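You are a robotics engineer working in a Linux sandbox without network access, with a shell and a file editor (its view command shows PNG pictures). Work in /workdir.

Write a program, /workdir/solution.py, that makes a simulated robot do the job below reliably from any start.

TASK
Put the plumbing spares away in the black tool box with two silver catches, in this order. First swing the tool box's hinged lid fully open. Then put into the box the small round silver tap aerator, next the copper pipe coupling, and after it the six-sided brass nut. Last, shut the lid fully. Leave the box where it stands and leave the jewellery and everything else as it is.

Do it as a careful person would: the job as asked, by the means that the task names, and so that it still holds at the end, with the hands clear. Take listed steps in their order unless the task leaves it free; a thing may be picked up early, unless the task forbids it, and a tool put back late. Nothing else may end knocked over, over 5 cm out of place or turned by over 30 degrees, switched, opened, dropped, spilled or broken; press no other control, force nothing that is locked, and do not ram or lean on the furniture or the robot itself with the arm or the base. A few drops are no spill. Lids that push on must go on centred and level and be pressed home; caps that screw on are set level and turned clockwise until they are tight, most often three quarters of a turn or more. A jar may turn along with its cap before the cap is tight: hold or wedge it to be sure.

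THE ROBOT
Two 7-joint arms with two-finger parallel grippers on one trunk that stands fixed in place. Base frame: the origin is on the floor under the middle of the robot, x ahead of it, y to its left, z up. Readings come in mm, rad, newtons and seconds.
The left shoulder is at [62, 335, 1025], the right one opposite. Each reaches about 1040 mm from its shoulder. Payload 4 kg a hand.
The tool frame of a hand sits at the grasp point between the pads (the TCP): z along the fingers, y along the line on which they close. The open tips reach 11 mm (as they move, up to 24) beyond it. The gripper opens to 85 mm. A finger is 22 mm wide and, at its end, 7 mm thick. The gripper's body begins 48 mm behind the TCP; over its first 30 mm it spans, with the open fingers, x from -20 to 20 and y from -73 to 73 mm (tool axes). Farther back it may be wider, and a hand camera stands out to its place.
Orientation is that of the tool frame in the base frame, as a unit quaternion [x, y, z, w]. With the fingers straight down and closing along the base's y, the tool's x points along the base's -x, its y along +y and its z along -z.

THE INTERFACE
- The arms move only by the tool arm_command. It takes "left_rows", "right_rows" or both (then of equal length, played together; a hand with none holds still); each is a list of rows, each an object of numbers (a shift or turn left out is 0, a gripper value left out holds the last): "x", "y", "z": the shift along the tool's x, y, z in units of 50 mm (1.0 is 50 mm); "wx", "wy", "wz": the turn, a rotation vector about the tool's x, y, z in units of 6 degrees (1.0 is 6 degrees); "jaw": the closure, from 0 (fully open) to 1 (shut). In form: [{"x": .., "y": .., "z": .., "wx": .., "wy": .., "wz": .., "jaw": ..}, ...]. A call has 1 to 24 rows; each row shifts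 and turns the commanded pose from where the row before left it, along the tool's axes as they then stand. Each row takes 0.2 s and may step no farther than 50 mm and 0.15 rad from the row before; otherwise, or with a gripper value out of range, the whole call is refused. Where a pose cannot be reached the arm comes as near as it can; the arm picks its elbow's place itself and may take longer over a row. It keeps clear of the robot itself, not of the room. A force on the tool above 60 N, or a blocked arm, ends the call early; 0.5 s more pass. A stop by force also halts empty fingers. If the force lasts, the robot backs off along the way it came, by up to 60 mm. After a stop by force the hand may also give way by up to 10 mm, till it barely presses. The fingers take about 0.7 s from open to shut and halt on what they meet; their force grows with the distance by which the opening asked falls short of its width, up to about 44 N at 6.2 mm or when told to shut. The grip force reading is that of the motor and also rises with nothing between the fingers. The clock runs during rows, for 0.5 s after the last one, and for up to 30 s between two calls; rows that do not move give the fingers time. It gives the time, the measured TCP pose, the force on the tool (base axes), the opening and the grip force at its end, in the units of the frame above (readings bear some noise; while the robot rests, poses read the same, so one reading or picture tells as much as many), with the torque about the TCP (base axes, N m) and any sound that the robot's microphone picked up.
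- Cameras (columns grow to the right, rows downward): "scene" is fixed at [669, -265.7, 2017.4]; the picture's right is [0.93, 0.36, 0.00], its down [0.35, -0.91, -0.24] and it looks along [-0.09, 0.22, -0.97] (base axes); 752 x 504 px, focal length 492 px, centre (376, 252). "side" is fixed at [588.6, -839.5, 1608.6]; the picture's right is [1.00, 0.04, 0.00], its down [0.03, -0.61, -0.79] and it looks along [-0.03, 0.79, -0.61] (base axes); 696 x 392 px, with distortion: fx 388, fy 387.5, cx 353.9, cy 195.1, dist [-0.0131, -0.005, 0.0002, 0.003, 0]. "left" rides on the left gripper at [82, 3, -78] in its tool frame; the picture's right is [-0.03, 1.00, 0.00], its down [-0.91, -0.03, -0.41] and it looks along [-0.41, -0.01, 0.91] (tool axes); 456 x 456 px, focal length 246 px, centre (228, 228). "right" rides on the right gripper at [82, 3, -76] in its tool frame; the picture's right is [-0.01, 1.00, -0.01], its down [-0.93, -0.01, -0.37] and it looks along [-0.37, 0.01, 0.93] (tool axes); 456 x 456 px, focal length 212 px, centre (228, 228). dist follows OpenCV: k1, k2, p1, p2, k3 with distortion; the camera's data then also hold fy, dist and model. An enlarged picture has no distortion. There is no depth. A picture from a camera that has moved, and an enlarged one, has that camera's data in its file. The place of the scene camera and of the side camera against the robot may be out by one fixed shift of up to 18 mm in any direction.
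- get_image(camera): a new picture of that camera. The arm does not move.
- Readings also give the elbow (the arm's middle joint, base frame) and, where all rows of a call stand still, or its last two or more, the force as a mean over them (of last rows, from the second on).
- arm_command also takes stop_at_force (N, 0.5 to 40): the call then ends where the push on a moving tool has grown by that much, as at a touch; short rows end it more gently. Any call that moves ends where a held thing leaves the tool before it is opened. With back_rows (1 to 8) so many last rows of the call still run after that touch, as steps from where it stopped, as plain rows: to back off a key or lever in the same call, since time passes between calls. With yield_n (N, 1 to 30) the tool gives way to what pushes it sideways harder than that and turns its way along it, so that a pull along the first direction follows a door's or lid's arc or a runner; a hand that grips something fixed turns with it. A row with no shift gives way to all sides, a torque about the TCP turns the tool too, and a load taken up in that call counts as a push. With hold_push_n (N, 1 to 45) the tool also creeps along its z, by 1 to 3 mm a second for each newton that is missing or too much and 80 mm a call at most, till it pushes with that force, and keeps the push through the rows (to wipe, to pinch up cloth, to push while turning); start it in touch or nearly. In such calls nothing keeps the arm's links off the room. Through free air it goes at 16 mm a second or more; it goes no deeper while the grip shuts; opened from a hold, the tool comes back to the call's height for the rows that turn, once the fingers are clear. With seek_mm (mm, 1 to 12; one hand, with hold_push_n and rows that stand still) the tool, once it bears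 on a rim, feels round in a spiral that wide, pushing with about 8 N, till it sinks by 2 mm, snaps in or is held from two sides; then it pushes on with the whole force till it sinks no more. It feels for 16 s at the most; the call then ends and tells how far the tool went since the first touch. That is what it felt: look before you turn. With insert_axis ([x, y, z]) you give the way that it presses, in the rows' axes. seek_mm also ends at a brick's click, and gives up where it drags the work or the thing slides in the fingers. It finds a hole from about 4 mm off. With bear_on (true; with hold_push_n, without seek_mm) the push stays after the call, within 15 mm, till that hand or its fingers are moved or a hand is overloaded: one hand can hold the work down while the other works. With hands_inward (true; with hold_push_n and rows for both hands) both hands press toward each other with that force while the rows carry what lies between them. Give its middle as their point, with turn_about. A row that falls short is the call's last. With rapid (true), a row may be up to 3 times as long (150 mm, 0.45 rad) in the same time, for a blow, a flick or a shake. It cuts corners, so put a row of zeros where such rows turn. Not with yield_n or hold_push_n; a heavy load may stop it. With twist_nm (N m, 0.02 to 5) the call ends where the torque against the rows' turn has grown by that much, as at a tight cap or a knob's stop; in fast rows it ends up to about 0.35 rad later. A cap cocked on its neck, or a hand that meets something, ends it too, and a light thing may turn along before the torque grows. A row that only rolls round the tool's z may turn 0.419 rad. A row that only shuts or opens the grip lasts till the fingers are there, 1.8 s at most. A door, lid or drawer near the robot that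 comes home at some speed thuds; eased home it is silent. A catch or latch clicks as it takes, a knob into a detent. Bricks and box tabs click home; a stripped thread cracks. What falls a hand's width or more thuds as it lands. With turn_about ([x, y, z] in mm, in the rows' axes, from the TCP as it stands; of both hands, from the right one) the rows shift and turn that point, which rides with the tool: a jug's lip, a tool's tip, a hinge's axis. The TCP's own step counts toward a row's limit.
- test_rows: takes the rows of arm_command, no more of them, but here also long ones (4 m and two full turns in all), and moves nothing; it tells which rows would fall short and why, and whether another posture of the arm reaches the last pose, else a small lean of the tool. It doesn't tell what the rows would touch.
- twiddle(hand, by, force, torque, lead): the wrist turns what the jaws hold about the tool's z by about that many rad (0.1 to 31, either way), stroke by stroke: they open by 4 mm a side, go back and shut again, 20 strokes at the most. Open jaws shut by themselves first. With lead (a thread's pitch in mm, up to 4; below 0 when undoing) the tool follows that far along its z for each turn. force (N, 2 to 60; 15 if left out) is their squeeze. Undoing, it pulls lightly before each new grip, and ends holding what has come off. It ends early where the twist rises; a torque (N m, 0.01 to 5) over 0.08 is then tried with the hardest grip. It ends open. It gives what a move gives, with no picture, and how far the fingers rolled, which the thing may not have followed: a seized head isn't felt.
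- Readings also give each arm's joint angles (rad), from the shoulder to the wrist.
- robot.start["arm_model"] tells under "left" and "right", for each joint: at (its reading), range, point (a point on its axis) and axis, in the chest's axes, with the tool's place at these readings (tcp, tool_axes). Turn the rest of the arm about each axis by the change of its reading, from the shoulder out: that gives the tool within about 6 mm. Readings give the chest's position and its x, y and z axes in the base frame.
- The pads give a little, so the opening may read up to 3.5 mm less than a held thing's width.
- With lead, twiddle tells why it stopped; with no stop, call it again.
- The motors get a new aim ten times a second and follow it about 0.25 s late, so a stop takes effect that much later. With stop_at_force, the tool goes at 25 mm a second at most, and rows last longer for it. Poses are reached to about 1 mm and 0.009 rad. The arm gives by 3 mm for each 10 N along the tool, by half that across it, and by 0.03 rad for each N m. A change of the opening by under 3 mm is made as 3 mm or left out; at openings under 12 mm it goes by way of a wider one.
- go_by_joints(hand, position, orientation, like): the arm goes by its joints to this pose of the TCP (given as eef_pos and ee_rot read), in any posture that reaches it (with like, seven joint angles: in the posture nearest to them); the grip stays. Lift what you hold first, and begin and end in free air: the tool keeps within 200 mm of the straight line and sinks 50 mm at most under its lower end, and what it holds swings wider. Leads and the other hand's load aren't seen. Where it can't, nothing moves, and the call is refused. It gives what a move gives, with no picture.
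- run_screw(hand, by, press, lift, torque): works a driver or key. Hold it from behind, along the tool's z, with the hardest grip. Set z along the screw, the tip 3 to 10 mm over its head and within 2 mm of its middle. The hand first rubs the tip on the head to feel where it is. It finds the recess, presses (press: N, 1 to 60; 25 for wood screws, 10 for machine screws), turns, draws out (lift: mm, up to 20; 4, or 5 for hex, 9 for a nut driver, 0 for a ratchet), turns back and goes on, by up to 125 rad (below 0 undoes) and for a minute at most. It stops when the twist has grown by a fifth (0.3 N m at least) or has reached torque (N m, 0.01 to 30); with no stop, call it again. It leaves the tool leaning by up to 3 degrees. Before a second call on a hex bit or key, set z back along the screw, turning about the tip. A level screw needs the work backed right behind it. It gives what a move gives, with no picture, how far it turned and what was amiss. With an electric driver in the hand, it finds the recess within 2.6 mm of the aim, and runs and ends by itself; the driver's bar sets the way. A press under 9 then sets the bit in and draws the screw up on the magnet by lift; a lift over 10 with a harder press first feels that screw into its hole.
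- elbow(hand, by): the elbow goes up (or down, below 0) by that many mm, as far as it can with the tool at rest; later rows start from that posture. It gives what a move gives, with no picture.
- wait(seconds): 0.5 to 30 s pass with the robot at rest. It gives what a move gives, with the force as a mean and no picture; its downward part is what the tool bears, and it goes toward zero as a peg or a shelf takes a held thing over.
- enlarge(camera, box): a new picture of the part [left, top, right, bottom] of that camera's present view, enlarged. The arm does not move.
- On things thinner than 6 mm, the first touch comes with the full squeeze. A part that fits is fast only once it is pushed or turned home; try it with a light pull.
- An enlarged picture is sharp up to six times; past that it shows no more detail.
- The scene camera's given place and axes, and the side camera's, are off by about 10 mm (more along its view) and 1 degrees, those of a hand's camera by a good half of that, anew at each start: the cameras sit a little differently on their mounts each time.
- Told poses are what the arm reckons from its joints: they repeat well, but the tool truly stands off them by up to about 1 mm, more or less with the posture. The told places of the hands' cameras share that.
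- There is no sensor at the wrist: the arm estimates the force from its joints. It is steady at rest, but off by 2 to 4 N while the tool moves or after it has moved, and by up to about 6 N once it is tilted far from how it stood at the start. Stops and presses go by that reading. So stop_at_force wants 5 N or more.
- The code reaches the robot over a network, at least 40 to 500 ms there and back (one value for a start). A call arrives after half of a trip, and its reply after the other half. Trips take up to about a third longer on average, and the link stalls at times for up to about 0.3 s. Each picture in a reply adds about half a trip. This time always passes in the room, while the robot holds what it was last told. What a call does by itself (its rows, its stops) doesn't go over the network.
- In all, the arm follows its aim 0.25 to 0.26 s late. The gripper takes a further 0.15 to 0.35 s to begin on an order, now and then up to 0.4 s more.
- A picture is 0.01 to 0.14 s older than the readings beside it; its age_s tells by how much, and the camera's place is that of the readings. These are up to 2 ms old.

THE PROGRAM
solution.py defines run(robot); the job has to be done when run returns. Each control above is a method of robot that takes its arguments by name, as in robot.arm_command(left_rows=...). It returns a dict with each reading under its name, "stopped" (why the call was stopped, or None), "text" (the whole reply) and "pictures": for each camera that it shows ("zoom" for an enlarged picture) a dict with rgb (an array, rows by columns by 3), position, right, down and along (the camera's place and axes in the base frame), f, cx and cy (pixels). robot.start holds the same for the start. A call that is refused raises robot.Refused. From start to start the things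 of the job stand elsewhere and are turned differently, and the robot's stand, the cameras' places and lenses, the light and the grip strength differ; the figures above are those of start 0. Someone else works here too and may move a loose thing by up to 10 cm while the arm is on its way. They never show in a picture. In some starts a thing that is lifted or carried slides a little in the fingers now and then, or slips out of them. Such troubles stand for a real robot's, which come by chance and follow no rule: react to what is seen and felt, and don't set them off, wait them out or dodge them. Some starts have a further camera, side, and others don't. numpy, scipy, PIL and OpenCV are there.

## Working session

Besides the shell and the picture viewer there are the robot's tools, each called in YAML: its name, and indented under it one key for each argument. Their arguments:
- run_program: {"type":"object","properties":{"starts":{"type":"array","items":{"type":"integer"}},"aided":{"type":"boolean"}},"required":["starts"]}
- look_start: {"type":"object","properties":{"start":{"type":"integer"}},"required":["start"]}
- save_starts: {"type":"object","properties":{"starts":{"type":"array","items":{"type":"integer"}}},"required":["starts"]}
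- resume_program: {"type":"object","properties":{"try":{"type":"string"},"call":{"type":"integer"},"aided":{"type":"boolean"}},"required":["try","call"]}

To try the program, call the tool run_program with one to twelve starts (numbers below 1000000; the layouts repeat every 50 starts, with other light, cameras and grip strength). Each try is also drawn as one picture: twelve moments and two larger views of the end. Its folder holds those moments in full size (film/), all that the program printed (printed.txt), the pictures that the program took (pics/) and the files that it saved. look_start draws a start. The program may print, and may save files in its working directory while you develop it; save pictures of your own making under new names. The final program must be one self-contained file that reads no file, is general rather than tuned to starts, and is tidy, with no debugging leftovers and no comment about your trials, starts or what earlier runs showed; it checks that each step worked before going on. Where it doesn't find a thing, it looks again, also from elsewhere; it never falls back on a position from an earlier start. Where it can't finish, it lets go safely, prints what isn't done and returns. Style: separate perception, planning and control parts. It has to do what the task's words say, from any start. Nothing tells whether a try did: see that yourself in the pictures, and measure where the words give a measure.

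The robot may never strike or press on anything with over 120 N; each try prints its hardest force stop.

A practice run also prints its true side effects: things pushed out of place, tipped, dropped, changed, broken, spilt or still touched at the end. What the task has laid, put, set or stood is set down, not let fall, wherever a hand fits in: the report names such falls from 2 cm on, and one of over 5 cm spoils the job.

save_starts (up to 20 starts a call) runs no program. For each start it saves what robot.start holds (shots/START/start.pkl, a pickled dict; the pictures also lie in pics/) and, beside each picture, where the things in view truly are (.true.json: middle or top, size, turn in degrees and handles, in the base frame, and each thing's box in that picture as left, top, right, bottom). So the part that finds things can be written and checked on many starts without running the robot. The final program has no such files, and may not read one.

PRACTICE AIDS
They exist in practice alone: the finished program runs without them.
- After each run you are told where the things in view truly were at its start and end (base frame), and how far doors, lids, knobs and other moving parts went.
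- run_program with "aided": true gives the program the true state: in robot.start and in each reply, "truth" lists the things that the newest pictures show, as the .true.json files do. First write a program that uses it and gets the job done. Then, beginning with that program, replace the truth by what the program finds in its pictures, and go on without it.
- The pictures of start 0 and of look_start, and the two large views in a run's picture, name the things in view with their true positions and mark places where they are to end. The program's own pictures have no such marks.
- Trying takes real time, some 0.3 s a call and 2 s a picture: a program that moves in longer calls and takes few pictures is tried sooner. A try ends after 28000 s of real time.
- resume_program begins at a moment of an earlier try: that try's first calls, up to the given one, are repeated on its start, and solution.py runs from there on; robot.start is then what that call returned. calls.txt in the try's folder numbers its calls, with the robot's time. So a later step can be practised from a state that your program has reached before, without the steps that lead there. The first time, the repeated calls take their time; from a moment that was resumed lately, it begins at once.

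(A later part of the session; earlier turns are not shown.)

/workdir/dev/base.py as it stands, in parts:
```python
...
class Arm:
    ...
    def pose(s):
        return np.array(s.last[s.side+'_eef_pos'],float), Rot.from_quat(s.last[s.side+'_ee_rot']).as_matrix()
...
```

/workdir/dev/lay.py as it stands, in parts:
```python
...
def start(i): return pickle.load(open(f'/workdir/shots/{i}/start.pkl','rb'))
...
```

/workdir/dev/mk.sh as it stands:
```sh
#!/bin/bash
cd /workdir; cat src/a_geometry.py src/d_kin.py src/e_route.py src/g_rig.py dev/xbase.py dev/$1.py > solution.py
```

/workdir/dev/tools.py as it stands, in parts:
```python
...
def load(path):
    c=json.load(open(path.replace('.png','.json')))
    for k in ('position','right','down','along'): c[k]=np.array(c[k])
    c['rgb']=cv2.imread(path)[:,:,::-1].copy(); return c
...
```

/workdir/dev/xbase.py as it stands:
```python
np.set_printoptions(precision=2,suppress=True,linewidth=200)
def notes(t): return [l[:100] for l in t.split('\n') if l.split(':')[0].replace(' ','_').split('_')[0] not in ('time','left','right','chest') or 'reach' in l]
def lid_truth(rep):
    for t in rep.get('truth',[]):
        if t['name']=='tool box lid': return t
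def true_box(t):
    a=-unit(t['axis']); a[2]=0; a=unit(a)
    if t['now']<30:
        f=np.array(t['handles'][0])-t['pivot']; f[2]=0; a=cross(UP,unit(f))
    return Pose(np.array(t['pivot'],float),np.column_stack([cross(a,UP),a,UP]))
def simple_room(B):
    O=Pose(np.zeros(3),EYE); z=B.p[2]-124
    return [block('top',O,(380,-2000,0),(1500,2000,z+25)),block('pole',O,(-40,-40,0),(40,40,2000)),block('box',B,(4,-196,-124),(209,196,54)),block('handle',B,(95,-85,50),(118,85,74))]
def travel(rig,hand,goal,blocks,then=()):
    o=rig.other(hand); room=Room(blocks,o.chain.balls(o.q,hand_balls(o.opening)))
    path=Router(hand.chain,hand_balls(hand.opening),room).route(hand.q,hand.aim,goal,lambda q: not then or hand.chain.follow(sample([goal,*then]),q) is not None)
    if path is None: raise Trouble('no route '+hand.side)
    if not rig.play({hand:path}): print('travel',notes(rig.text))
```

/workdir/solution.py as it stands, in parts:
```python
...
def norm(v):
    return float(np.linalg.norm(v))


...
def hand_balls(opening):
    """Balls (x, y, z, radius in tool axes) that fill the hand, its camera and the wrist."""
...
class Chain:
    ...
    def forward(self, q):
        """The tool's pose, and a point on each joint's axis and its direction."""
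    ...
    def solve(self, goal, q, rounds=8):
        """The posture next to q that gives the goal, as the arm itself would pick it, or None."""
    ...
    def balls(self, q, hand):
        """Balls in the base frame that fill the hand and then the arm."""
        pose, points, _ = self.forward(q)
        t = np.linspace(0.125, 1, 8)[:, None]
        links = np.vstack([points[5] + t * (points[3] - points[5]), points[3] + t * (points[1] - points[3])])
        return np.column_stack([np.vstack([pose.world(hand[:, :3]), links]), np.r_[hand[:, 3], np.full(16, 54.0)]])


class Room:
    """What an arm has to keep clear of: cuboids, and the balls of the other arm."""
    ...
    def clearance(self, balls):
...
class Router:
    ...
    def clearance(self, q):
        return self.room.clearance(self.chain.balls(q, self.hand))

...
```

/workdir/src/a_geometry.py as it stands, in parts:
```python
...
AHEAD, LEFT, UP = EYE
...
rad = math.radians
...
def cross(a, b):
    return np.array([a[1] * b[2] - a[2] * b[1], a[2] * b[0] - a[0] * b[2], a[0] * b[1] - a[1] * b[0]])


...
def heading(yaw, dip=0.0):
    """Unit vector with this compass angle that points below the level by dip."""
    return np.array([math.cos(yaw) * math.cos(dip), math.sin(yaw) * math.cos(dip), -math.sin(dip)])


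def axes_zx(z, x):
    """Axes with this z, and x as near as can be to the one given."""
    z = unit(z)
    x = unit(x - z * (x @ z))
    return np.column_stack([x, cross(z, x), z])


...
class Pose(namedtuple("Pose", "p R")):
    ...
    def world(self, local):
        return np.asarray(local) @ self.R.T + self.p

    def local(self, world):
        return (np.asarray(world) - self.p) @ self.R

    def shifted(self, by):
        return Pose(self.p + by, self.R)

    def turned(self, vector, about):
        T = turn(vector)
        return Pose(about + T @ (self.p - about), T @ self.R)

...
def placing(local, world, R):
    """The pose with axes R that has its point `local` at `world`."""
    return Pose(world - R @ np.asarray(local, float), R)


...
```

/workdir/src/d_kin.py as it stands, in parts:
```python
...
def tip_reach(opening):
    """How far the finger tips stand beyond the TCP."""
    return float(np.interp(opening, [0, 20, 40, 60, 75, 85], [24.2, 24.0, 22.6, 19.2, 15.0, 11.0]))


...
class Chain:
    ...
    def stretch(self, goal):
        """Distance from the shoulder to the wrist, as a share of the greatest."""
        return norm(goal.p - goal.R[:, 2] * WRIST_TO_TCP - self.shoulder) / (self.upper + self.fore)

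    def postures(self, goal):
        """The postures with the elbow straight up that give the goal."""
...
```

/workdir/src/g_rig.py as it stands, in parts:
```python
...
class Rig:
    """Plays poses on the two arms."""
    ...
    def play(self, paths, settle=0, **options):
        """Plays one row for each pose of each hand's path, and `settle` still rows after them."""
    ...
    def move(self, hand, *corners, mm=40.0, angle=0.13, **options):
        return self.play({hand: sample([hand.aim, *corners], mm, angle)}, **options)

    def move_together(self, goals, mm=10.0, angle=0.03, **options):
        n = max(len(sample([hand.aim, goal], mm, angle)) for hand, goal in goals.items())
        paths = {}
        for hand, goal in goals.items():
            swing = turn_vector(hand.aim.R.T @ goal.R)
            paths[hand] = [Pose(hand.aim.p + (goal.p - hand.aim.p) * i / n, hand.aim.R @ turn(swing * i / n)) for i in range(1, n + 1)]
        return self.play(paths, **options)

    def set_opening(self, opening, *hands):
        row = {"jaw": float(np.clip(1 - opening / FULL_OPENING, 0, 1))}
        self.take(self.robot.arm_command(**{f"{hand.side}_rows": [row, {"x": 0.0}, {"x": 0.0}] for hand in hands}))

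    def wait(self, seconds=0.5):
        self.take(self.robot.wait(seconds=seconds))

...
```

run_program:
  starts: [11]
  aided: true

```text
start 11: the program ran to its end; ended at 35 s after 26 calls; force stops 0; side effects: tool box is still touched; tool box lid is still touched; picture: runs/024_start11/film.png
truly, at the start (base frame, mm): tool box lid middle [598.0, 144.0, 987.0], turned to -0.0 degrees (shut 0.0, open 105.0); scaled tap aerator middle [621.0, -196.0, 830.0], turned 76.0 degrees; copper coupling middle [526.0, -283.0, 829.0], turned 118.0 degrees; brass union nut middle [667.0, -108.0, 826.0], turned 16.0 degrees
truly, at the end (base frame, mm): tool box lid middle [594.0, 143.0, 990.0], turned to 1.9 degrees (shut 0.0, open 105.0); scaled tap aerator middle [621.0, -196.0, 830.0], turned 76.0 degrees; copper coupling middle [526.0, -283.0, 829.0], turned 118.0 degrees; brass union nut middle [667.0, -108.0, 826.0], turned 16.0 degrees; tin of wax middle [743.0, 443.0, 857.0], turned -83.0 degrees; weekly pill box Monday lid middle [671.0, -254.0, 842.0], turned to -0.0 degrees (shut 0.0, open 110.0); tin of wax middle [731.0, 542.0, 857.0], turned -83.0 degrees; tool box middle [595.0, 143.0, 882.0], turned 92.0 degrees; weekly pill box Tuesday lid middle [680.0, -279.0, 847.0], turned to 16.1 degrees (shut 0.0, open 110.0); UV steriliser door middle [890.0, -89.0, 907.0], turned to 0.0 degrees (shut 0.0, open 105.0); wax warmer dial middle [823.0, 490.0, 860.0], turned to 0.0 degrees (shut 0.0, open 100.0); weekly pill box Wednesday lid middle [686.0, -304.0, 842.0], turned to -0.0 degrees (shut 0.0, open 110.0); heated roller set switch middle [869.0, 303.0, 838.0], slid to -0.0 (shut 0.0, open 12.0); baby things chest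 top drawer middle [672.0, 293.0, 671.0], slid to 67.1 (shut 0.0, open 532.0); weekly pill box Thursday lid middle [694.0, -329.0, 842.0], turned to -0.0 degrees (shut 0.0, open 110.0); weekly pill box middle [696.0, -329.0, 830.0], turned -73.0 degrees
truly, parts that move: tool box lid turns from 0 (shut) to 105 (open) degrees: -0 at the start, -0 to 2 on the way, 1.9 at the end; wax warmer dial turns from 0 (shut) to 100 (open) degrees: 0 at the start, 0 to 0 on the way, 0 at the end; heated roller set switch slides from 0 (shut) to 12 (open) mm: -0 at the start, -0 to -0 on the way, -0 at the end; baby things chest top drawer slides from 0 (shut) to 532 (open) mm: 67.1 at the start, 67.1 to 67.1 on the way, 67.1 at the end; heated roller set lid turns from 0 (shut) to 100 (open) degrees: -0 at the start, -0 to -0 on the way, -0 at the end; weekly pill box Monday lid turns from 0 (shut) to 110 (open) degrees: -0 at the start, -0 to -0 on the way, -0 at the end; weekly pill box Tuesday lid turns from 0 (shut) to 110 (open) degrees: 16.1 at the start, 16.1 to 16.1 on the way, 16.1 at the end; weekly pill box Wednesday lid turns from 0 (shut) to 110 (open) degrees: -0 at the start, -0 to -0 on the way, -0 at the end
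left (15, 14) right (15, 14) 
touch -0.0 [0. 0. 1.] 7 | P12 z-2 f-2 tw0.02 b-0.51 [144. 199.   3.] 86 | P14 z2 f-3 tw0.19 b0.63 [ 146. -199.    3.] 86
sq 33 -0.0 [ 3. -1.  1.] 7 | P45 z3 f-2 tw0.18 b-0.14 [147. 198.   3.] 86 | P45 z6 f-5 tw-0.03 b0.18 [ 153. -198.    3.] 86
0.03 0.1 [ 3. -1.  1.] 7 | P44 z1 f3 tw0.70 b-0.11 [148. 198.   3.] 87 | P42 z5 f0 tw0.54 b0.27 [ 155. -198.    3.] 87
0.06 0.1 [ 3. -1.  1.] 7 | P44 z1 f3 tw0.82 b-0.13 [147. 198.   3.] 87 | P42 z6 f1 tw0.75 b0.25 [ 156. -197.    2.] 87
0.09 0.1 [ 3. -2.  1.] 7 | P42 z-0 f0 tw0.47 b0.47 [148. 197.   2.] 88 | P41 z3 f2 tw0.57 b-0.09 [ 156. -196.    1.] 88
0.12 0.2 [ 2. -2.  1.] 7 | P43 z-1 f1 tw0.50 b0.59 [148. 197.   2.] 88 | P41 z3 f1 tw0.48 b-0.27 [ 157. -196.    1.] 88
0.15 0.7 [ 2. -2.  1.] 9 | P42 z1 f1 tw0.59 b0.13 [148. 197.   2.] 88 | P39 z4 f3 tw0.69 b-0.07 [ 157. -196.    1.] 88
0.18 1.4 [ 2. -2.  1.] 12 | P43 z3 f1 tw0.58 b0.22 [148. 196.   3.] 88 | P40 z4 f3 tw0.78 b0.04 [ 157. -196.    2.] 88
0.21 2.0 [ 2. -2.  1.] 14 | P42 z3 f-0 tw0.52 b0.20 [148. 196.   4.] 88 | P40 z6 f3 tw0.45 b-0.22 [ 157. -197.    3.] 88
off 1.9 [-2. -1.  1.] 13 | P1 z-0 f-3 tw0.04 b0.14 [146. 197.   4.] 86 | P1 z0 f-1 tw0.00 b-0.24 [ 149. -200.    2.] 86 stopped in row 11 (right hand): the held thing left the tool; the commanded pose is now the measured
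```

```bash
cd /workdir/dev; cat > e16.py <<'E'
def end_pose(B,e,dip,gam,w,rA=196,wall=197):
    f,a,_=B.R.T; n=e*a
    ab=f*math.cos(gam)+UP*math.sin(gam); u=UP*math.cos(gam)-f*math.sin(gam)
    R=axes_zx(-n*math.cos(dip)-u*math.sin(dip),u); d=w/2+3.5
    mid=B.world([rA-d*math.cos(gam),e*wall,3])
    return placing((11,0,tip_reach(w)),mid,R),mid,n,u
def pry(rig,robot):
    t=lid_truth(robot.start); B=true_box(t); f,a,_=B.R.T; W=85
    plan={}
    for hand in rig.hands.values():
        e=np.sign(a[1])*(1 if hand.side=='left' else -1)
        opts=[]
        for dip in range(15,65,5):
            for gam in range(14,40,4):
                P=end_pose(B,e,rad(dip),rad(gam),W,186)
                if hand.chain.stretch(P[0].shifted(P[2]*25))<0.975 and hand.chain.postures(P[0]) and hand.chain.postures(P[0].shifted(P[2]*25)): opts.append((dip+1.2*gam,dip,gam,P))
        o=min(opts,key=lambda o:o[0]); plan[hand]=o[3]; print(hand.side,o[1:3],end=' ')
    print()
    for hand,(P,mid,n,u) in plan.items(): travel(rig,hand,P.shifted(n*25),simple_room(B),[P])
    rig.move_together({h:P.shifted(n*6) for h,(P,mid,n,u) in plan.items()},settle=3)
    F0={h:h.force for h in plan}; M0={h:h.moment for h in plan}
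    def state(h):
        P,mid,n,u=plan[h]; F=h.force-F0[h]; c=h.pose.world((11,0,tip_reach(W))); M=h.moment-M0[h]+cross(h.pose.p-c,F)/1000
        return F@n,F@UP,F@f,M@a,M@u,B.local(c)
    def rep(tag):
        t=lid_truth(robot.get_image(camera='scene'))
        print(tag,t['now'],round(B.local(t['handles'][0])[2]),*['| P%.0f z%.0f f%.0f tw%.1f b%.1f'%(state(h)[:5]) for h in plan],*notes(rig.text))
        return t['now']
    rig.move_together({h:P.shifted(-n*6) for h,(P,mid,n,u) in plan.items()},mm=2,settle=3)
    depth=6; yaw={h:0 for h in plan}; tw=0
    def go():
        return rig.move_together({h:P.turned(u*yaw[h],mid).turned(-a*tw,mid).shifted(-n*depth) for h,(P,mid,n,u) in plan.items()},mm=3,settle=3)
    for i in range(4):
        push=np.mean([state(h)[0] for h in plan]); depth+=min(10,(PUSH-push)*0.45)
        for h in plan: yaw[h]+=0.03*state(h)[4]
        if not go(): rep('stop'); return
    for i in range(6):
        tw+=0.06
        for h in plan: yaw[h]+=0.02*state(h)[4]
        ok=go()
        if rep('%.2f'%tw)>2.5 or not ok: break
    depth=-25; go() or go(); rep('off')
def swing(rig,robot):
    t=lid_truth(robot.get_image(camera='scene')); B=true_box(t); f,a,_=B.R.T
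    rig.set_opening(0,*rig.hands.values())
    def spot(e,th,out): return B.turned(-a*rad(th),B.p).world([170,e*(197+out),20])
    plan={}
    for hand in rig.hands.values():
        e=np.sign(a[1])*(1 if hand.side=='left' else -1); n=e*a; opts=[]
        for dip in range(15,60,10):
            for yw in range(0,70,10):
                z=heading(math.atan2(-n[1],-n[0])+rad(yw)*np.sign(n[1]),rad(dip)); R=axes_zx(z,UP)
                d=-R.T@n; c=(11*np.sign(d[0]),7*np.sign(round(d[1],2)),24)
                if all(hand.chain.stretch(P)<0.96 and hand.chain.postures(P) for P in [placing(c,spot(e,th,o),R) for th in (0,50,105) for o in (0,25)]): opts.append((-z@-n,dip,yw,R,c))
        o=min(opts,key=lambda o:o[0]); plan[hand]=(e,o[3],o[4]); print(o[1:3],end=' ')
    def at(h,th,out): e,R,c=plan[h]; return placing(c,spot(e,th,out),R)
    for h in plan: travel(rig,h,at(h,2,12),simple_room(B))
    rig.wait(); F0={h:h.force for h in plan}
    def rep(th):
        t=lid_truth(robot.get_image(camera='scene')); L=B.turned(-a*rad(t['now']),B.p)
        print(th,t['now'],B.local(t['pivot']).round(0),*[(L.R.T@(h.force-F0[h])).round(1) for h in plan],*notes(rig.text))
    rig.move_together({h:at(h,2,-14) for h in plan},mm=3,settle=3); rep(2); now=2
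    for th in (15,45,75,100,106,None,105,75,45,15,2):
        if th is None: rig.move_together({h:at(h,now,10) for h in plan},mm=3,settle=8); rep('free'); rig.move_together({h:at(h,now,-14) for h in plan},mm=3,settle=3); continue
        rig.play({h:[at(h,x,-14) for x in np.linspace(now,th,int(abs(th-now)/4)+2)[1:]] for h in plan},settle=3); now=th; rep(th)
    rig.move_together({h:at(h,now,25) for h in plan},mm=5,settle=3); rep('free')
    h=rig.hands['right']; R=axes_zx(heading(0.8,1.0),UP)
    def top(z): return placing((11,0,24),B.world([175,plan[h][0]*120,z]),R)
    travel(rig,h,top(85),simple_room(B)); rig.wait(); F0[h]=h.force
    for z in range(62,40,-3):
        rig.move(h,top(z),mm=3,settle=3); t=lid_truth(robot.get_image(camera='scene')); print((z,t['now'],round(float((h.force-F0[h])[2]))),*notes(rig.text),end=' ')
    rig.move(h,top(100)); print(lid_truth(robot.get_image(camera='scene'))['now'])
def run(robot):
    rig=Rig(robot); pry(rig,robot); swing(rig,robot)
PUSH=48
E
./mk.sh e16
```

```text
(no output)
```

run_program:
  starts: [11,14,24]
  aided: true

```text
start 11: the program ran to its end; ended at 101 s after 73 calls; force stops 0; side effects: none; picture: runs/025_start11/film.png
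truly, at the start (base frame, mm): tool box lid middle [598.0, 144.0, 987.0], turned to -0.0 degrees (shut 0.0, open 105.0); scaled tap aerator middle [621.0, -196.0, 830.0], turned 76.0 degrees; copper coupling middle [526.0, -283.0, 829.0], turned 118.0 degrees; brass union nut middle [667.0, -108.0, 826.0], turned 16.0 degrees
truly, at the end (base frame, mm): tool box lid middle [595.0, 143.0, 987.0], turned to -0.0 degrees (shut 0.0, open 105.0); scaled tap aerator middle [621.0, -196.0, 830.0], turned 76.0 degrees; copper coupling middle [526.0, -283.0, 829.0], turned 118.0 degrees; brass union nut middle [667.0, -108.0, 826.0], turned 16.0 degrees; tin of wax middle [743.0, 443.0, 857.0], turned -83.0 degrees; tin of wax middle [731.0, 542.0, 857.0], turned -83.0 degrees; wax warmer dial middle [823.0, 490.0, 860.0], turned to 0.0 degrees (shut 0.0, open 100.0); tool box middle [594.0, 142.0, 882.0], turned 92.0 degrees; heated roller set switch middle [869.0, 303.0, 838.0], slid to -0.0 (shut 0.0, open 12.0); UV steriliser door middle [890.0, -89.0, 907.0], turned to 0.0 degrees (shut 0.0, open 105.0); baby things chest top drawer middle [672.0, 293.0, 671.0], slid to 67.1 (shut 0.0, open 532.0); wax warmer middle [917.0, 523.0, 870.0], turned -71.0 degrees; weekly pill box Monday lid middle [671.0, -254.0, 842.0], turned to -0.0 degrees (shut 0.0, open 110.0); heated roller set lid middle [958.0, 237.0, 931.0], turned to -0.0 degrees (shut 0.0, open 100.0); weekly pill box Tuesday lid middle [680.0, -279.0, 847.0], turned to 16.1 degrees (shut 0.0, open 110.0); heated roller middle [990.0, 314.0, 902.0], turned 7.0 degrees
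truly, parts that move: tool box lid turns from 0 (shut) to 105 (open) degrees: -0 at the start, -0 to 105 on the way, -0 at the end; wax warmer dial turns from 0 (shut) to 100 (open) degrees: 0 at the start, 0 to 0 on the way, 0 at the end; heated roller set switch slides from 0 (shut) to 12 (open) mm: -0 at the start, -0 to -0 on the way, -0 at the end; baby things chest top drawer slides from 0 (shut) to 532 (open) mm: 67.1 at the start, 67.1 to 67.1 on the way, 67.1 at the end; heated roller set lid turns from 0 (shut) to 100 (open) degrees: -0 at the start, -0 to -0 on the way, -0 at the end; weekly pill box Monday lid turns from 0 (shut) to 110 (open) degrees: -0 at the start, -0 to -0 on the way, -0 at the end; weekly pill box Tuesday lid turns from 0 (shut) to 110 (open) degrees: 16.1 at the start, 16.1 to 16.1 on the way, 16.1 at the end; weekly pill box Wednesday lid turns from 0 (shut) to 110 (open) degrees: -0 at the start, -0 to -0 on the way, -0 at the end
left (15, 14) right (15, 14) 
0.06 0.1 7 | P44 z2 f2 tw0.7 b0.3 | P43 z5 f-3 tw0.6 b-0.1
0.12 0.4 8 | P43 z1 f2 tw0.6 b0.5 | P41 z6 f1 tw0.8 b0.4
0.18 1.7 13 | P42 z3 f3 tw0.5 b-0.1 | P40 z8 f1 tw0.7 b0.1
0.24 2.5 16 | P43 z5 f2 tw0.6 b0.4 | P40 z9 f3 tw0.6 b0.2
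0.30 2.6 16 | P44 z3 f1 tw0.5 b0.3 | P40 z8 f1 tw0.6 b-0.2
off 2.0 14 | P-1 z-0 f-1 tw0.1 b-0.1 | P0 z1 f-1 tw0.3 b-0.1
(15, 0) (15, 0) 2 1.7 [ 1. -1.  0.] [ 2.  20.5 -1.1] [ -2.9 -18.4   1.8]
15 13.9 [ 1. -1.  0.] [-0.2 19.2 -4.2] [ -0.3 -18.   -1.6]
45 43.6 [ 1. -1.  0.] [-0.1 20.5 -1.9] [  1.4 -19.6  -1.3]
75 73.4 [ 1. -1.  0.] [ 4.7 23.1 -0.9] [  2.7 -23.1   0.9]
100 98.3 [ 1. -1.  0.] [ 5.7 24.9 -0.2] [  5.2 -27.2   1.6]
106 104.4 [ 1. -1.  0.] [ 5.4 25.2  0.8] [  5.5 -27.8   1.8]
free 105.0 [ 1. -1.  0.] [-0.2 -1.9  0.9] [ 0.2 -0.8 -1.3]
105 103.7 [ 2. -1.  0.] [ 3.7 23.6  1.1] [  3.2 -28.1   2.8]
75 73.5 [ 2. -1.  0.] [ 0.2 22.5  3.9] [  1.4 -22.3  -0.4]
45 43.3 [ 2. -1.  0.] [-2.2 22.   1.3] [  2.2 -18.3  -1.4]
15 13.0 [ 3. -1.  0.] [-3.3 19.7 -0.2] [  0.9 -16.4  -1. ]
2 0.3 [ 3. -1.  0.] [-3.1 19.3  0.1] [  1.4 -16.8   2.4] heard: click
free -0.0 [ 2. -1.  0.] [-1.4 -0.1 -1. ] [ 1.7 -0.4 -0.1]
(62, -0.0, 5) (59, -0.0, 8) (56, -0.0, 11) (53, -0.0, 15) (50, -0.0, 18) (47, -0.0, 21) (44, -0.0, 24) (41, -0.0, 27) -0.0

start 14: the program ran to its end; ended at 118 s after 73 calls; force stops 0; side effects: none; picture: runs/025_start14/film.png
truly, at the start (base frame, mm): tool box lid middle [627.0, 210.0, 975.0], turned to -0.0 degrees (shut 0.0, open 105.0); scaled tap aerator middle [717.0, -179.0, 818.0], turned 54.0 degrees; copper coupling middle [560.0, -127.0, 818.0], turned 42.0 degrees; brass union nut middle [689.0, -117.0, 815.0], turned -130.0 degrees
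truly, at the end (base frame, mm): tool box lid middle [626.0, 226.0, 975.0], turned to -0.0 degrees (shut 0.0, open 105.0); scaled tap aerator middle [717.0, -179.0, 818.0], turned 54.0 degrees; copper coupling middle [560.0, -127.0, 818.0], turned 42.0 degrees; brass union nut middle [689.0, -117.0, 815.0], turned -130.0 degrees; tin of wax middle [788.0, 457.0, 846.0], turned -89.0 degrees; tin of wax middle [786.0, 557.0, 846.0], turned -89.0 degrees; wax warmer dial middle [872.0, 496.0, 848.0], turned to 0.0 degrees (shut 0.0, open 100.0); tool box middle [625.0, 226.0, 870.0], turned 91.0 degrees; UV steriliser door middle [881.0, -87.0, 895.0], turned to 0.0 degrees (shut 0.0, open 105.0); heated roller set switch middle [899.0, 305.0, 826.0], slid to -0.0 (shut 0.0, open 12.0); wax warmer middle [969.0, 519.0, 858.0], turned -77.0 degrees; heated roller set lid middle [981.0, 231.0, 919.0], turned to -0.0 degrees (shut 0.0, open 100.0); heated roller middle [1014.0, 155.0, 890.0], turned 1.0 degrees; gilt brooch middle [802.0, 737.0, 815.0], turned 21.0 degrees; baby things chest top drawer middle [769.0, 317.0, 659.0], slid to 0.0 (shut 0.0, open 532.0); weekly pill box Monday lid middle [647.0, -230.0, 830.0], turned to -0.0 degrees (shut 0.0, open 110.0)
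truly, parts that move: tool box lid turns from 0 (shut) to 105 (open) degrees: -0 at the start, -0 to 0.1 on the way, -0 at the end; heated roller set switch slides from 0 (shut) to 12 (open) mm: -0 at the start, -0 to -0 on the way, -0 at the end; heated roller set lid turns from 0 (shut) to 100 (open) degrees: -0 at the start, -0 to -0 on the way, -0 at the end; baby things chest top drawer slides from 0 (shut) to 532 (open) mm: 0 at the start, 0 to 0 on the way, 0 at the end; UV steriliser door turns from 0 (shut) to 105 (open) degrees: 0 at the start, 0 to 0 on the way, 0 at the end; weekly pill box Monday lid turns from 0 (shut) to 110 (open) degrees: -0 at the start, -0 to -0 on the way, -0 at the end; weekly pill box Tuesday lid turns from 0 (shut) to 110 (open) degrees: -0 at the start, -0 to -0 on the way, -0 at the end; weekly pill box Wednesday lid turns from 0 (shut) to 110 (open) degrees: 16.8 at the start, 16.8 to 16.8 on the way, 16.8 at the end
left (15, 14) right (15, 14) 
0.06 0.1 6 | P45 z-1 f-3 tw0.5 b-0.2 | P41 z4 f4 tw0.8 b0.3
0.12 0.1 6 | P43 z-0 f-0 tw0.4 b-0.3 | P39 z3 f6 tw0.7 b0.1
0.18 -0.0 6 | P41 z-0 f-3 tw-0.1 b0.1 | P39 z1 f7 tw0.1 b0.1 stops so far: 1 stopped in row 6 (right hand): the arm was blocked; the commanded pose is now the measured one
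off -0.0 6 | P0 z-0 f-0 tw-0.1 b0.3 | P0 z1 f-0 tw0.1 b-0.0 stops so far: 1
(15, 10) (15, 0) 2 -0.0 [ 2. -0.  0.] [-0.  16.4 -0.1] [ -4.8 -13.6   4.1] stops so far: 1
15 0.1 [-3.  0. -2.] [ 0.3 13.3 -6.5] [ -0.8 -10.1  -4.2] stops so far: 1
45 -0.0 [ 6. -2.  0.] [ 2.6  0.7 -0.8] [ 0.6 -0.1  0.6] stops so far: 1
75 -0.0 [ 6. -2.  0.] [ 1.9  1.5 -1. ] [-0.4  0.6  1.6] stops so far: 1
100 -0.0 [ 6. -2.  0.] [ 1.4  1.  -0.4] [0.6 1.6 0.7] stops so far: 1
106 -0.0 [ 6. -2.  0.] [1.2 1.1 0.5] [-0.4  0.4 -0.6] stops so far: 1
free -0.0 [ 6. -2.  0.] [ 1.6  1.  -1.4] [-0.3  3.2  0.9] stops so far: 1
105 -0.0 [ 6. -2.  0.] [ 0.1  0.2 -1.1] [0.9 0.7 1.5] stops so far: 1
75 -0.0 [ 6. -2.  0.] [1.  0.5 0.1] [-0.4  1.9  2.4] stops so far: 1
45 -0.0 [ 6. -2.  0.] [ 0.3  0.3 -0.4] [-0.8  2.1  1.1] stops so far: 1
15 -0.0 [ 6. -2.  0.] [-8.3  3.2 17.2] [-6.2 -1.4 15.8] stops so far: 1
2 -0.0 [12.  1.  0.] [-17.7   8.7  44.5] [-16.3  -7.8  53.8] stops so far: 2 stopped in row 7 (left hand): the arm was blocked; the commanded pose is now the measured one
free -0.0 [-3. 26.  0.] [ -3.5 -15.8  37.4] [-1.2  1.8  1. ] stops so far: 3 stopped in row 16 (left hand): the arm was blocked; the commanded pose is now the measured one
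(62, -0.0, 4) stops so far: 3 (59, -0.0, 7) stops so far: 3 (56, -0.0, 10) stops so far: 3 (53, -0.0, 12) stops so far: 3 (50, -0.0, 15) stops so far: 3 (47, -0.0, 18) stops so far: 3 (44, -0.0, 21) stops so far: 3 (41, -0.0, 24) stops so far: 3 -0.0

start 24: the program crashed; ended at 119 s after 61 calls; force stops 0; side effects: none; picture: runs/025_start24/film.png
truly, at the start (base frame, mm): tool box lid middle [575.0, 330.0, 986.0], turned to -0.0 degrees (shut 0.0, open 105.0); scaled tap aerator middle [679.0, -74.0, 829.0], turned 178.0 degrees; copper coupling middle [827.0, 26.0, 829.0], turned 22.0 degrees; brass union nut middle [569.0, -51.0, 826.0], turned -48.0 degrees; weekly pill box Wednesday lid middle [702.0, -269.0, 847.0], turned to 15.7 degrees (shut 0.0, open 110.0); weekly pill box Monday lid middle [697.0, -429.0, 847.0], turned to 16.3 degrees (shut 0.0, open 110.0); weekly pill box Tuesday lid middle [694.0, -245.0, 841.0], turned to -0.0 degrees (shut 0.0, open 110.0); weekly pill box Thursday lid middle [710.0, -294.0, 848.0], turned to 19.7 degrees (shut 0.0, open 110.0); weekly pill box Monday lid middle [687.0, -220.0, 841.0], turned to -0.0 degrees (shut 0.0, open 110.0); weekly pill box Tuesday lid middle [694.0, -455.0, 841.0], turned to -0.0 degrees (shut 0.0, open 110.0); weekly pill box Friday lid middle [715.0, -320.0, 841.0], turned to -0.0 degrees (shut 0.0, open 110.0)
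truly, at the end (base frame, mm): tool box lid middle [571.0, 332.0, 986.0], turned to -0.0 degrees (shut 0.0, open 105.0); scaled tap aerator middle [679.0, -74.0, 829.0], turned 178.0 degrees; copper coupling middle [827.0, 26.0, 829.0], turned 22.0 degrees; brass union nut middle [569.0, -51.0, 826.0], turned -48.0 degrees; tin of wax middle [759.0, 576.0, 857.0], turned -84.0 degrees; tin of wax middle [770.0, 476.0, 857.0], turned -84.0 degrees; wax warmer dial middle [850.0, 523.0, 859.0], turned to 0.0 degrees (shut 0.0, open 100.0); gilt brooch middle [760.0, 757.0, 826.0], turned 26.0 degrees; tool box middle [570.0, 332.0, 881.0], turned 92.0 degrees; ultrasonic cleaner start button middle [836.0, 764.0, 879.0], slid to -0.0 (shut 0.0, open 2.0); UV steriliser door middle [908.0, -58.0, 906.0], turned to 0.0 degrees (shut 0.0, open 105.0); weekly pill box Monday lid middle [687.0, -220.0, 841.0], turned to -0.0 degrees (shut 0.0, open 110.0); silver bangle middle [739.0, 865.0, 826.0], turned 6.0 degrees; wax warmer middle [945.0, 553.0, 869.0], turned -72.0 degrees; weekly pill box Tuesday lid middle [694.0, -245.0, 841.0], turned to -0.0 degrees (shut 0.0, open 110.0); weekly pill box Wednesday lid middle [702.0, -269.0, 847.0], turned to 15.7 degrees (shut 0.0, open 110.0)
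truly, parts that move: tool box lid turns from 0 (shut) to 105 (open) degrees: -0 at the start, -0 to 105 on the way, -0 at the end; weekly pill box Wednesday lid turns from 0 (shut) to 110 (open) degrees: 15.7 at the start, 15.7 to 15.7 on the way, 15.7 at the end; weekly pill box Monday lid turns from 0 (shut) to 110 (open) degrees: 16.3 at the start, 16.3 to 16.3 on the way, 16.3 at the end; weekly pill box Tuesday lid turns from 0 (shut) to 110 (open) degrees: -0 at the start, -0 to -0 on the way, -0 at the end; weekly pill box Thursday lid turns from 0 (shut) to 110 (open) degrees: 19.7 at the start, 19.7 to 19.7 on the way, 19.7 at the end; weekly pill box Monday lid turns from 0 (shut) to 110 (open) degrees: -0 at the start, -0 to -0 on the way, -0 at the end; weekly pill box Tuesday lid turns from 0 (shut) to 110 (open) degrees: -0 at the start, -0 to -0 on the way, -0 at the end; weekly pill box Friday lid turns from 0 (shut) to 110 (open) degrees: -0 at the start, -0 to -0 on the way, -0 at the end
left (30, 18) right (15, 14) 
0.06 0.1 6 | P44 z4 f3 tw0.7 b-0.1 | P44 z4 f0 tw0.6 b0.6
0.12 0.1 6 | P41 z3 f2 tw0.7 b0.3 | P43 z2 f-0 tw0.6 b0.1
0.18 0.1 6 | P40 z3 f2 tw0.7 b0.4 | P40 z1 f2 tw0.6 b0.1
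0.24 0.1 6 | P39 z2 f1 tw0.6 b0.2 | P38 z2 f4 tw0.5 b0.3
0.30 0.0 6 | P38 z1 f2 tw0.5 b0.1 | P39 z2 f3 tw0.2 b0.3
0.36 0.1 7 | P40 z0 f1 tw0.5 b-0.1 | P38 z1 f4 tw0.5 b0.0
off -0.0 6 | P1 z2 f1 tw0.1 b-0.4 | P0 z2 f1 tw0.0 b0.2
(15, 30) (15, 0) 2 -0.0 [2. 1. 0.] [ 2.  15.7 -1. ] [ -4.3 -17.6   2. ]
15 12.1 [3. 1. 0.] [ 1.7 16.2 -2.2] [  0.6 -16.6  -3.5]
45 41.5 [2. 1. 0.] [ 2.3 16.7  0.2] [  2.7 -20.5  -1.5]
75 71.2 [2. 1. 0.] [ 6.2 16.9  2.2] [  2.8 -25.2  -4.2]
100 96.8 [2. 3. 0.] [ 5.3 20.6  1.1] [  5.8 -27.   -0.4]
106 103.3 [2. 4. 0.] [ 4.5 21.9  0.6] [  4.5 -26.4  -1.7]
free 105.0 [3. 4. 0.] [-0.5  0.9 -0.4] [-1.  -1.7 -1.3]
105 104.0 [3. 4. 0.] [ 1.4 22.3 -0.3] [  5.  -27.6   2.1]
75 73.1 [3. 4. 0.] [-1.1 20.  -3.2] [  2.5 -21.3   3.6]
45 42.4 [3. 4. 0.] [-3.  17.9 -2.4] [  1.2 -18.7   0.8]
15 12.0 [3. 4. 0.] [-2.3 15.7 -3.9] [ -0.9 -16.4   0.3]
2 -0.0 [3. 4. 0.] [-1.9 17.4  2. ] [ -2.3 -16.7   4.9] heard: click
free -0.0 [4. 4. 0.] [ 1.1 -0.5  0.5] [ 0.6 -1.5  0.6]
Traceback (most recent call last):
  File "solution.py", line 495, in run
    rig=Rig(robot); pry(rig,robot); swing(rig,robot)
                                    ~~~~~^^^^^^^^^^^
  File "solution.py", line 490, in swing
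    travel(rig,h,top(85),simple_room(B)); rig.wait(); F0[h]=h.force
    ~~~~~~^^^^^^^^^^^^^^^^^^^^^^^^^^^^^^
  File "solution.py", line 420, in travel
    if path is None: raise Trouble('no route '+hand.side)
                     ^^^^^^^^^^^^^^^^^^^^^^^^^^^^^^^^^^^^
<run_path>.Trouble: no route right
```

```bash
cd /workdir/dev; sed -i "s/not in ('time','left','right','chest') or/not in ('time','left','right','chest','stops') or/" xbase.py; cat > e17.py <<'E'
def run(robot):
    rig=Rig(robot); t=lid_truth(robot.start); B=true_box(t); f,a,_=B.R.T
    rig.set_opening(0,*rig.hands.values())
    E={h:np.sign(a[1])*(1 if h.side=='left' else -1) for h in rig.hands.values()}
    def at(h,z,out,r=180): return placing((11,0,24),B.world([r,E[h]*(197+out),z]),axes_zx(-E[h]*a-0.27*UP,UP))
    for h in E: travel(rig,h,at(h,46,15),simple_room(B))
    rig.move_together({h:at(h,40,8) for h in E},settle=3); F0={h:h.force for h in E}
    rig.move_together({h:at(h,40,-16) for h in E},mm=3,settle=3)
    for z in list(range(36,-24,-3))+[-40,-60]:
        rig.move_together({h:at(h,z,-16) for h in E},mm=2,settle=3)
        c=[B.local(h.pose.world((11,0,24))) for h in E]
        print(z,'h %.1f %.1f len %.1f'%(c[0][2],c[1][2],abs(c[0][1]-c[1][1])),*['P%.0f z%.0f'%(abs((h.force-F0[h])@a),(h.force-F0[h])[2]) for h in E],*notes(rig.text))
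    rig.move_together({h:at(h,z,20) for h in E},mm=5,settle=3)
    print([h.force-F0[h] for h in E])
E
./mk.sh e17
```

```text
(no output)
```

run_program:
  starts: [14]
  aided: true

```text
start 14: the program crashed; ended at 2 s after 1 calls; force stops 0; side effects: none; picture: runs/026_start14/film.png
truly, at the start (base frame, mm): tool box lid middle [627.0, 210.0, 975.0], turned to -0.0 degrees (shut 0.0, open 105.0); scaled tap aerator middle [717.0, -179.0, 818.0], turned 54.0 degrees; copper coupling middle [560.0, -127.0, 818.0], turned 42.0 degrees; brass union nut middle [689.0, -117.0, 815.0], turned -130.0 degrees
truly, at the end (base frame, mm): tool box lid middle [627.0, 210.0, 975.0], turned to -0.0 degrees (shut 0.0, open 105.0); scaled tap aerator middle [717.0, -179.0, 818.0], turned 54.0 degrees; copper coupling middle [560.0, -127.0, 818.0], turned 42.0 degrees; brass union nut middle [689.0, -117.0, 815.0], turned -130.0 degrees
truly, parts that move: tool box lid turns from 0 (shut) to 105 (open) degrees: -0 at the start, -0 to -0 on the way, -0 at the end
Traceback (most recent call last):
  File "solution.py", line 427, in run
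    for h in E: travel(rig,h,at(h,46,15),simple_room(B))
                ~~~~~~^^^^^^^^^^^^^^^^^^^^^^^^^^^^^^^^^^
  File "solution.py", line 420, in travel
    if path is None: raise Trouble('no route '+hand.side)
                     ^^^^^^^^^^^^^^^^^^^^^^^^^^^^^^^^^^^^
<run_path>.Trouble: no route left
```

```bash
cd /workdir/dev; sed -i "s/0.27\*UP/0.4*UP/; s/r=180/r=160/" e17.py; ./mk.sh e17
```

```text
(no output)
```

run_program:
  starts: [14]
  aided: true

```text
start 14: the program crashed; ended at 2 s after 1 calls; force stops 0; side effects: none; picture: runs/027_start14/film.png
truly, at the start (base frame, mm): tool box lid middle [627.0, 210.0, 975.0], turned to -0.0 degrees (shut 0.0, open 105.0); scaled tap aerator middle [717.0, -179.0, 818.0], turned 54.0 degrees; copper coupling middle [560.0, -127.0, 818.0], turned 42.0 degrees; brass union nut middle [689.0, -117.0, 815.0], turned -130.0 degrees
truly, at the end (base frame, mm): tool box lid middle [627.0, 210.0, 975.0], turned to -0.0 degrees (shut 0.0, open 105.0); scaled tap aerator middle [717.0, -179.0, 818.0], turned 54.0 degrees; copper coupling middle [560.0, -127.0, 818.0], turned 42.0 degrees; brass union nut middle [689.0, -117.0, 815.0], turned -130.0 degrees
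truly, parts that move: tool box lid turns from 0 (shut) to 105 (open) degrees: -0 at the start, -0 to -0 on the way, -0 at the end
Traceback (most recent call last):
  File "solution.py", line 427, in run
    for h in E: travel(rig,h,at(h,46,15),simple_room(B))
                ~~~~~~^^^^^^^^^^^^^^^^^^^^^^^^^^^^^^^^^^
  File "solution.py", line 420, in travel
    if path is None: raise Trouble('no route '+hand.side)
                     ^^^^^^^^^^^^^^^^^^^^^^^^^^^^^^^^^^^^
<run_path>.Trouble: no route left
```

```bash
cd /workdir/dev; cat > dry.py <<'E'
"""Kinematic stand-in for the robot: python dry.py START [solution file]"""
import sys,json,glob,pickle,runpy,numpy as np
from scipy.spatial.transform import Rotation as Rot
def truth(i):
    T={}
    for f in glob.glob(f'/workdir/shots/{i}/pics/*.true.json'):
        for t in json.load(open(f))['things']: T[t['name']]=t
    return T
class Fake:
    class Refused(Exception): pass
    def __init__(s,i,M):
        s.M=M; s.start=pickle.load(open(f'/workdir/shots/{i}/start.pkl','rb')); s.start['truth']=list(truth(i).values()); s.now=dict(s.start); s.now['text']=''
        s.h={k:M['Hand'](k,s.start) for k in ('left','right')}; s.calls=0; s.rows=0
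    def arm_command(s,left_rows=None,right_rows=None,**kw):
        s.calls+=1; s.now=dict(s.now); s.now['text']=''
        for k,rows in (('left',left_rows),('right',right_rows)):
            h=s.h[k]
            assert not rows or len(rows)<=24
            for r in rows or []:
                s.rows+=1
                d=np.array([r.get(c,0) for c in 'xyz'])*50; w=np.radians(6)*np.array([r.get('w'+c,0) for c in 'xyz']); m=3 if kw.get('rapid') else 1
                assert np.linalg.norm(d)<=50*m and np.linalg.norm(w)<=0.15*m,(d,w)
                h.aim=s.M['Pose'](h.aim.world(d),h.aim.R@Rot.from_rotvec(w).as_matrix())
                q=h.chain.solve(h.aim,h.q)
                if q is None or (q<h.chain.low).any() or (q>h.chain.high).any(): print('FAKE: out of reach',k,q); s.now['text']=k+' hand out of reach'; h.aim=h.chain.forward(h.q)[0]; break
                h.q=q
                if 'jaw' in r: s.now[k+'_gripper_width']=85*(1-r['jaw'])
            s.now[k+'_eef_pos']=list(h.aim.p); s.now[k+'_ee_rot']=list(Rot.from_matrix(h.aim.R).as_quat()); s.now[k+'_joint angles']=list(h.q)
        return s.now
    def get_image(s,camera): return s.now
    def enlarge(s,camera,box): return s.now
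    def wait(s,seconds): return s.now
if __name__=='__main__':
    M=runpy.run_path('/workdir/solution.py')
    for i in sys.argv[1:]: M['run'](Fake(int(i)%50,M))
E
cat > t.py <<'E'
from dry import *
M=runpy.run_path('/workdir/solution.py'); globals().update({k:v for k,v in M.items() if k[0]!='_'})
r=Fake(14,M); rig=Rig(r); B=true_box(lid_truth(r.start)); f,a,_=B.R.T; h=rig.hands['left']
P=placing((11,0,24),B.world([160,212,46]),axes_zx(-a-0.4*UP,UP)); print(h.chain.stretch(P),h.chain.postures(P))
for q in h.chain.postures(P): print(Room(simple_room(B)).clearance(h.chain.balls(q,hand_balls(0))))
E
python t.py
```

```text
0.9771711309501938 []
```

```bash
cd /workdir/dev; sed -i "s/-0.4\*UP,UP/-0.3*UP+0.25*f,UP/; s/(11,0,24)/(11,-7*E[h],24)/g" e17.py; ./mk.sh e17; python dry.py 14 | tail -3; python -c "
import numpy as np
z=np.array([.25,-1,-.3]);x=np.array([0,0,1.]);print(np.cross(z,x))"
```

```text
-40 h -40.0 -40.0 len 362.0 P0 z0 P0 z0 
-60 h -60.0 -60.0 len 362.0 P0 z0 P0 z0 
[array([0., 0., 0.]), array([0., 0., 0.])]
[-1.   -0.25  0.  ]
```

```bash
cd /workdir/dev; sed -i "s/-7\*E/7*E/g" e17.py; ./mk.sh e17; python dry.py 14 | tail -1
```

```text
[array([0., 0., 0.]), array([0., 0., 0.])]
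```

run_program:
  starts: [14]
  aided: true

```text
start 14: the program ran to its end; ended at 56 s after 28 calls; force stops 0; side effects: none; picture: runs/028_start14/film.png
truly, at the start (base frame, mm): tool box lid middle [627.0, 210.0, 975.0], turned to -0.0 degrees (shut 0.0, open 105.0); scaled tap aerator middle [717.0, -179.0, 818.0], turned 54.0 degrees; copper coupling middle [560.0, -127.0, 818.0], turned 42.0 degrees; brass union nut middle [689.0, -117.0, 815.0], turned -130.0 degrees
truly, at the end (base frame, mm): tool box lid middle [627.0, 209.0, 975.0], turned to -0.0 degrees (shut 0.0, open 105.0); scaled tap aerator middle [717.0, -179.0, 818.0], turned 54.0 degrees; copper coupling middle [560.0, -127.0, 818.0], turned 42.0 degrees; brass union nut middle [689.0, -117.0, 815.0], turned -130.0 degrees; tin of wax middle [788.0, 457.0, 846.0], turned -89.0 degrees; tin of wax middle [786.0, 557.0, 846.0], turned -89.0 degrees; UV steriliser door middle [881.0, -87.0, 895.0], turned to 0.0 degrees (shut 0.0, open 105.0); weekly pill box Monday lid middle [647.0, -230.0, 830.0], turned to -0.0 degrees (shut 0.0, open 110.0); weekly pill box Tuesday lid middle [652.0, -255.0, 830.0], turned to -0.0 degrees (shut 0.0, open 110.0); tool box middle [626.0, 209.0, 870.0], turned 94.0 degrees; weekly pill box Wednesday lid middle [658.0, -280.0, 836.0], turned to 16.8 degrees (shut 0.0, open 110.0); baby things chest top drawer middle [769.0, 317.0, 659.0], slid to 0.0 (shut 0.0, open 532.0); weekly pill box Thursday lid middle [663.0, -306.0, 835.0], turned to 13.9 degrees (shut 0.0, open 110.0); weekly pill box middle [664.0, -306.0, 818.0], turned -79.0 degrees; heated roller set switch middle [899.0, 305.0, 826.0], slid to -0.0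 (shut 0.0, open 12.0); UV steriliser start button middle [897.0, -234.0, 858.0], slid to -0.0 (shut 0.0, open 2.0)
truly, parts that move: tool box lid turns from 0 (shut) to 105 (open) degrees: -0 at the start, -0 to -0 on the way, -0 at the end; heated roller set switch slides from 0 (shut) to 12 (open) mm: -0 at the start, -0 to -0 on the way, -0 at the end; baby things chest top drawer slides from 0 (shut) to 532 (open) mm: 0 at the start, 0 to 0 on the way, 0 at the end; heated roller set lid turns from 0 (shut) to 100 (open) degrees: -0 at the start, -0 to -0 on the way, -0 at the end; UV steriliser door turns from 0 (shut) to 105 (open) degrees: 0 at the start, 0 to 0 on the way, 0 at the end; weekly pill box Monday lid turns from 0 (shut) to 110 (open) degrees: -0 at the start, -0 to -0 on the way, -0 at the end; weekly pill box Tuesday lid turns from 0 (shut) to 110 (open) degrees: -0 at the start, -0 to -0 on the way, -0 at the end; weekly pill box Wednesday lid turns from 0 (shut) to 110 (open) degrees: 16.8 at the start, 16.8 to 16.8 on the way, 16.8 at the end
36 h 40.4 40.0 len 387.5 P17 z5 P17 z5
33 h 40.3 40.0 len 387.5 P18 z9 P18 z8
30 h 38.9 38.1 len 387.7 P18 z12 P17 z8
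27 h 35.8 35.9 len 388.3 P17 z13 P17 z10
24 h 33.1 33.3 len 389.0 P17 z13 P17 z11
21 h 30.4 30.4 len 389.8 P17 z13 P18 z11
18 h 28.6 26.9 len 390.0 P18 z13 P19 z11
15 h 25.4 24.9 len 390.7 P18 z13 P19 z11
12 h 22.7 22.0 len 391.6 P18 z13 P20 z13
9 h 20.0 19.3 len 392.0 P20 z13 P20 z11
6 h 16.6 16.2 len 392.7 P20 z13 P20 z11
3 h 14.4 13.7 len 393.1 P20 z13 P19 z12
0 h 11.4 10.6 len 393.9 P20 z13 P21 z13
-3 h 8.9 8.1 len 394.1 P20 z15 P20 z13
-6 h 6.6 5.9 len 394.8 P21 z15 P21 z13
-9 h 3.6 2.6 len 395.6 P21 z15 P20 z12
-12 h 1.1 1.4 len 396.2 P22 z16 P22 z14
-15 h 1.1 1.3 len 396.2 P22 z19 P22 z17
-18 h 0.1 -1.0 len 397.5 P23 z22 P23 z18
-21 h -13.9 -15.8 len 396.8 P22 z9 P22 z8
-40 h -30.9 -32.2 len 395.3 P20 z10 P24 z8
-60 h -50.4 -51.9 len 393.4 P19 z10 P23 z8
[array([ 0.17, -1.14,  0.4 ]), array([ 1.12, -1.8 , -1.1 ])]
```

```bash
cd /workdir/dev; cat > e18.py <<'E'
def run(robot):
    rig=Rig(robot); t=lid_truth(robot.start); B=true_box(t); f,a,_=B.R.T
    rig.set_opening(0,*rig.hands.values())
    E={h:np.sign(a[1])*(1 if h.side=='left' else -1) for h in rig.hands.values()}
    def at(h,z,out,r=165,dip=45): return placing((11,0,24),B.world([r,E[h]*(197+out),z]),axes_zx(-E[h]*a*math.cos(rad(dip))-math.sin(rad(dip))*UP,UP))
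    for h in E: travel(rig,h,at(h,15,15),simple_room(B))
    rig.move_together({h:at(h,12,8) for h in E},settle=3); F0={h:h.force for h in E}
    def go(z,out,r=165,dip=45,look=False):
        rig.move_together({h:at(h,z,out,r,dip) for h in E},mm=3,settle=3)
        c=[B.local(h.pose.world((11,0,24))) for h in E]
        print(z,out,r,dip,lid_truth(robot.get_image(camera='scene'))['now'] if look else '','h %.1f %.1f len %.1f'%(c[0][2],c[1][2],abs(c[0][1]-c[1][1])),*['P%.0f z%.0f'%(abs((h.force-F0[h])@a),(h.force-F0[h])[2]) for h in E],*notes(rig.text))
    go(12,-6)
    for z in (8,5,2,0,-2,-4,-7,-10): go(z,-6)
    for o in (-14,-22,-28): go(-6,o,look=True)
    for r in (150,180,165): go(-6,-26,r,look=True)
    for d in (37,30,22,15): go(-3,-26,165,d,look=True)
    for z in (2,6,10): go(z,-26,165,15,look=True)
    go(10,20,165,20,look=True)
E
./mk.sh e18; python dry.py 14 | tail -9
```

```text
-3 -26 165 37 -0.0 h -3.0 -3.0 len 342.0 P0 z0 P0 z0 
-3 -26 165 30 -0.0 h -3.0 -3.0 len 342.0 P0 z0 P0 z0 
-3 -26 165 22 -0.0 h -3.0 -3.0 len 342.0 P0 z0 P0 z0 
-3 -26 165 15 -0.0 h -3.0 -3.0 len 342.0 P0 z0 P0 z0 
2 -26 165 15 -0.0 h 2.0 2.0 len 342.0 P0 z0 P0 z0 
6 -26 165 15 -0.0 h 6.0 6.0 len 342.0 P0 z0 P0 z0 
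10 -26 165 15 -0.0 h 10.0 10.0 len 342.0 P0 z0 P0 z0 
FAKE: out of reach left [-0.57  1.38  0.22  0.39 -1.29  2.05  1.99]
10 20 165 20 -0.0 h 10.0 10.0 len 425.3 P0 z0 P0 z0 left hand out of reach
```

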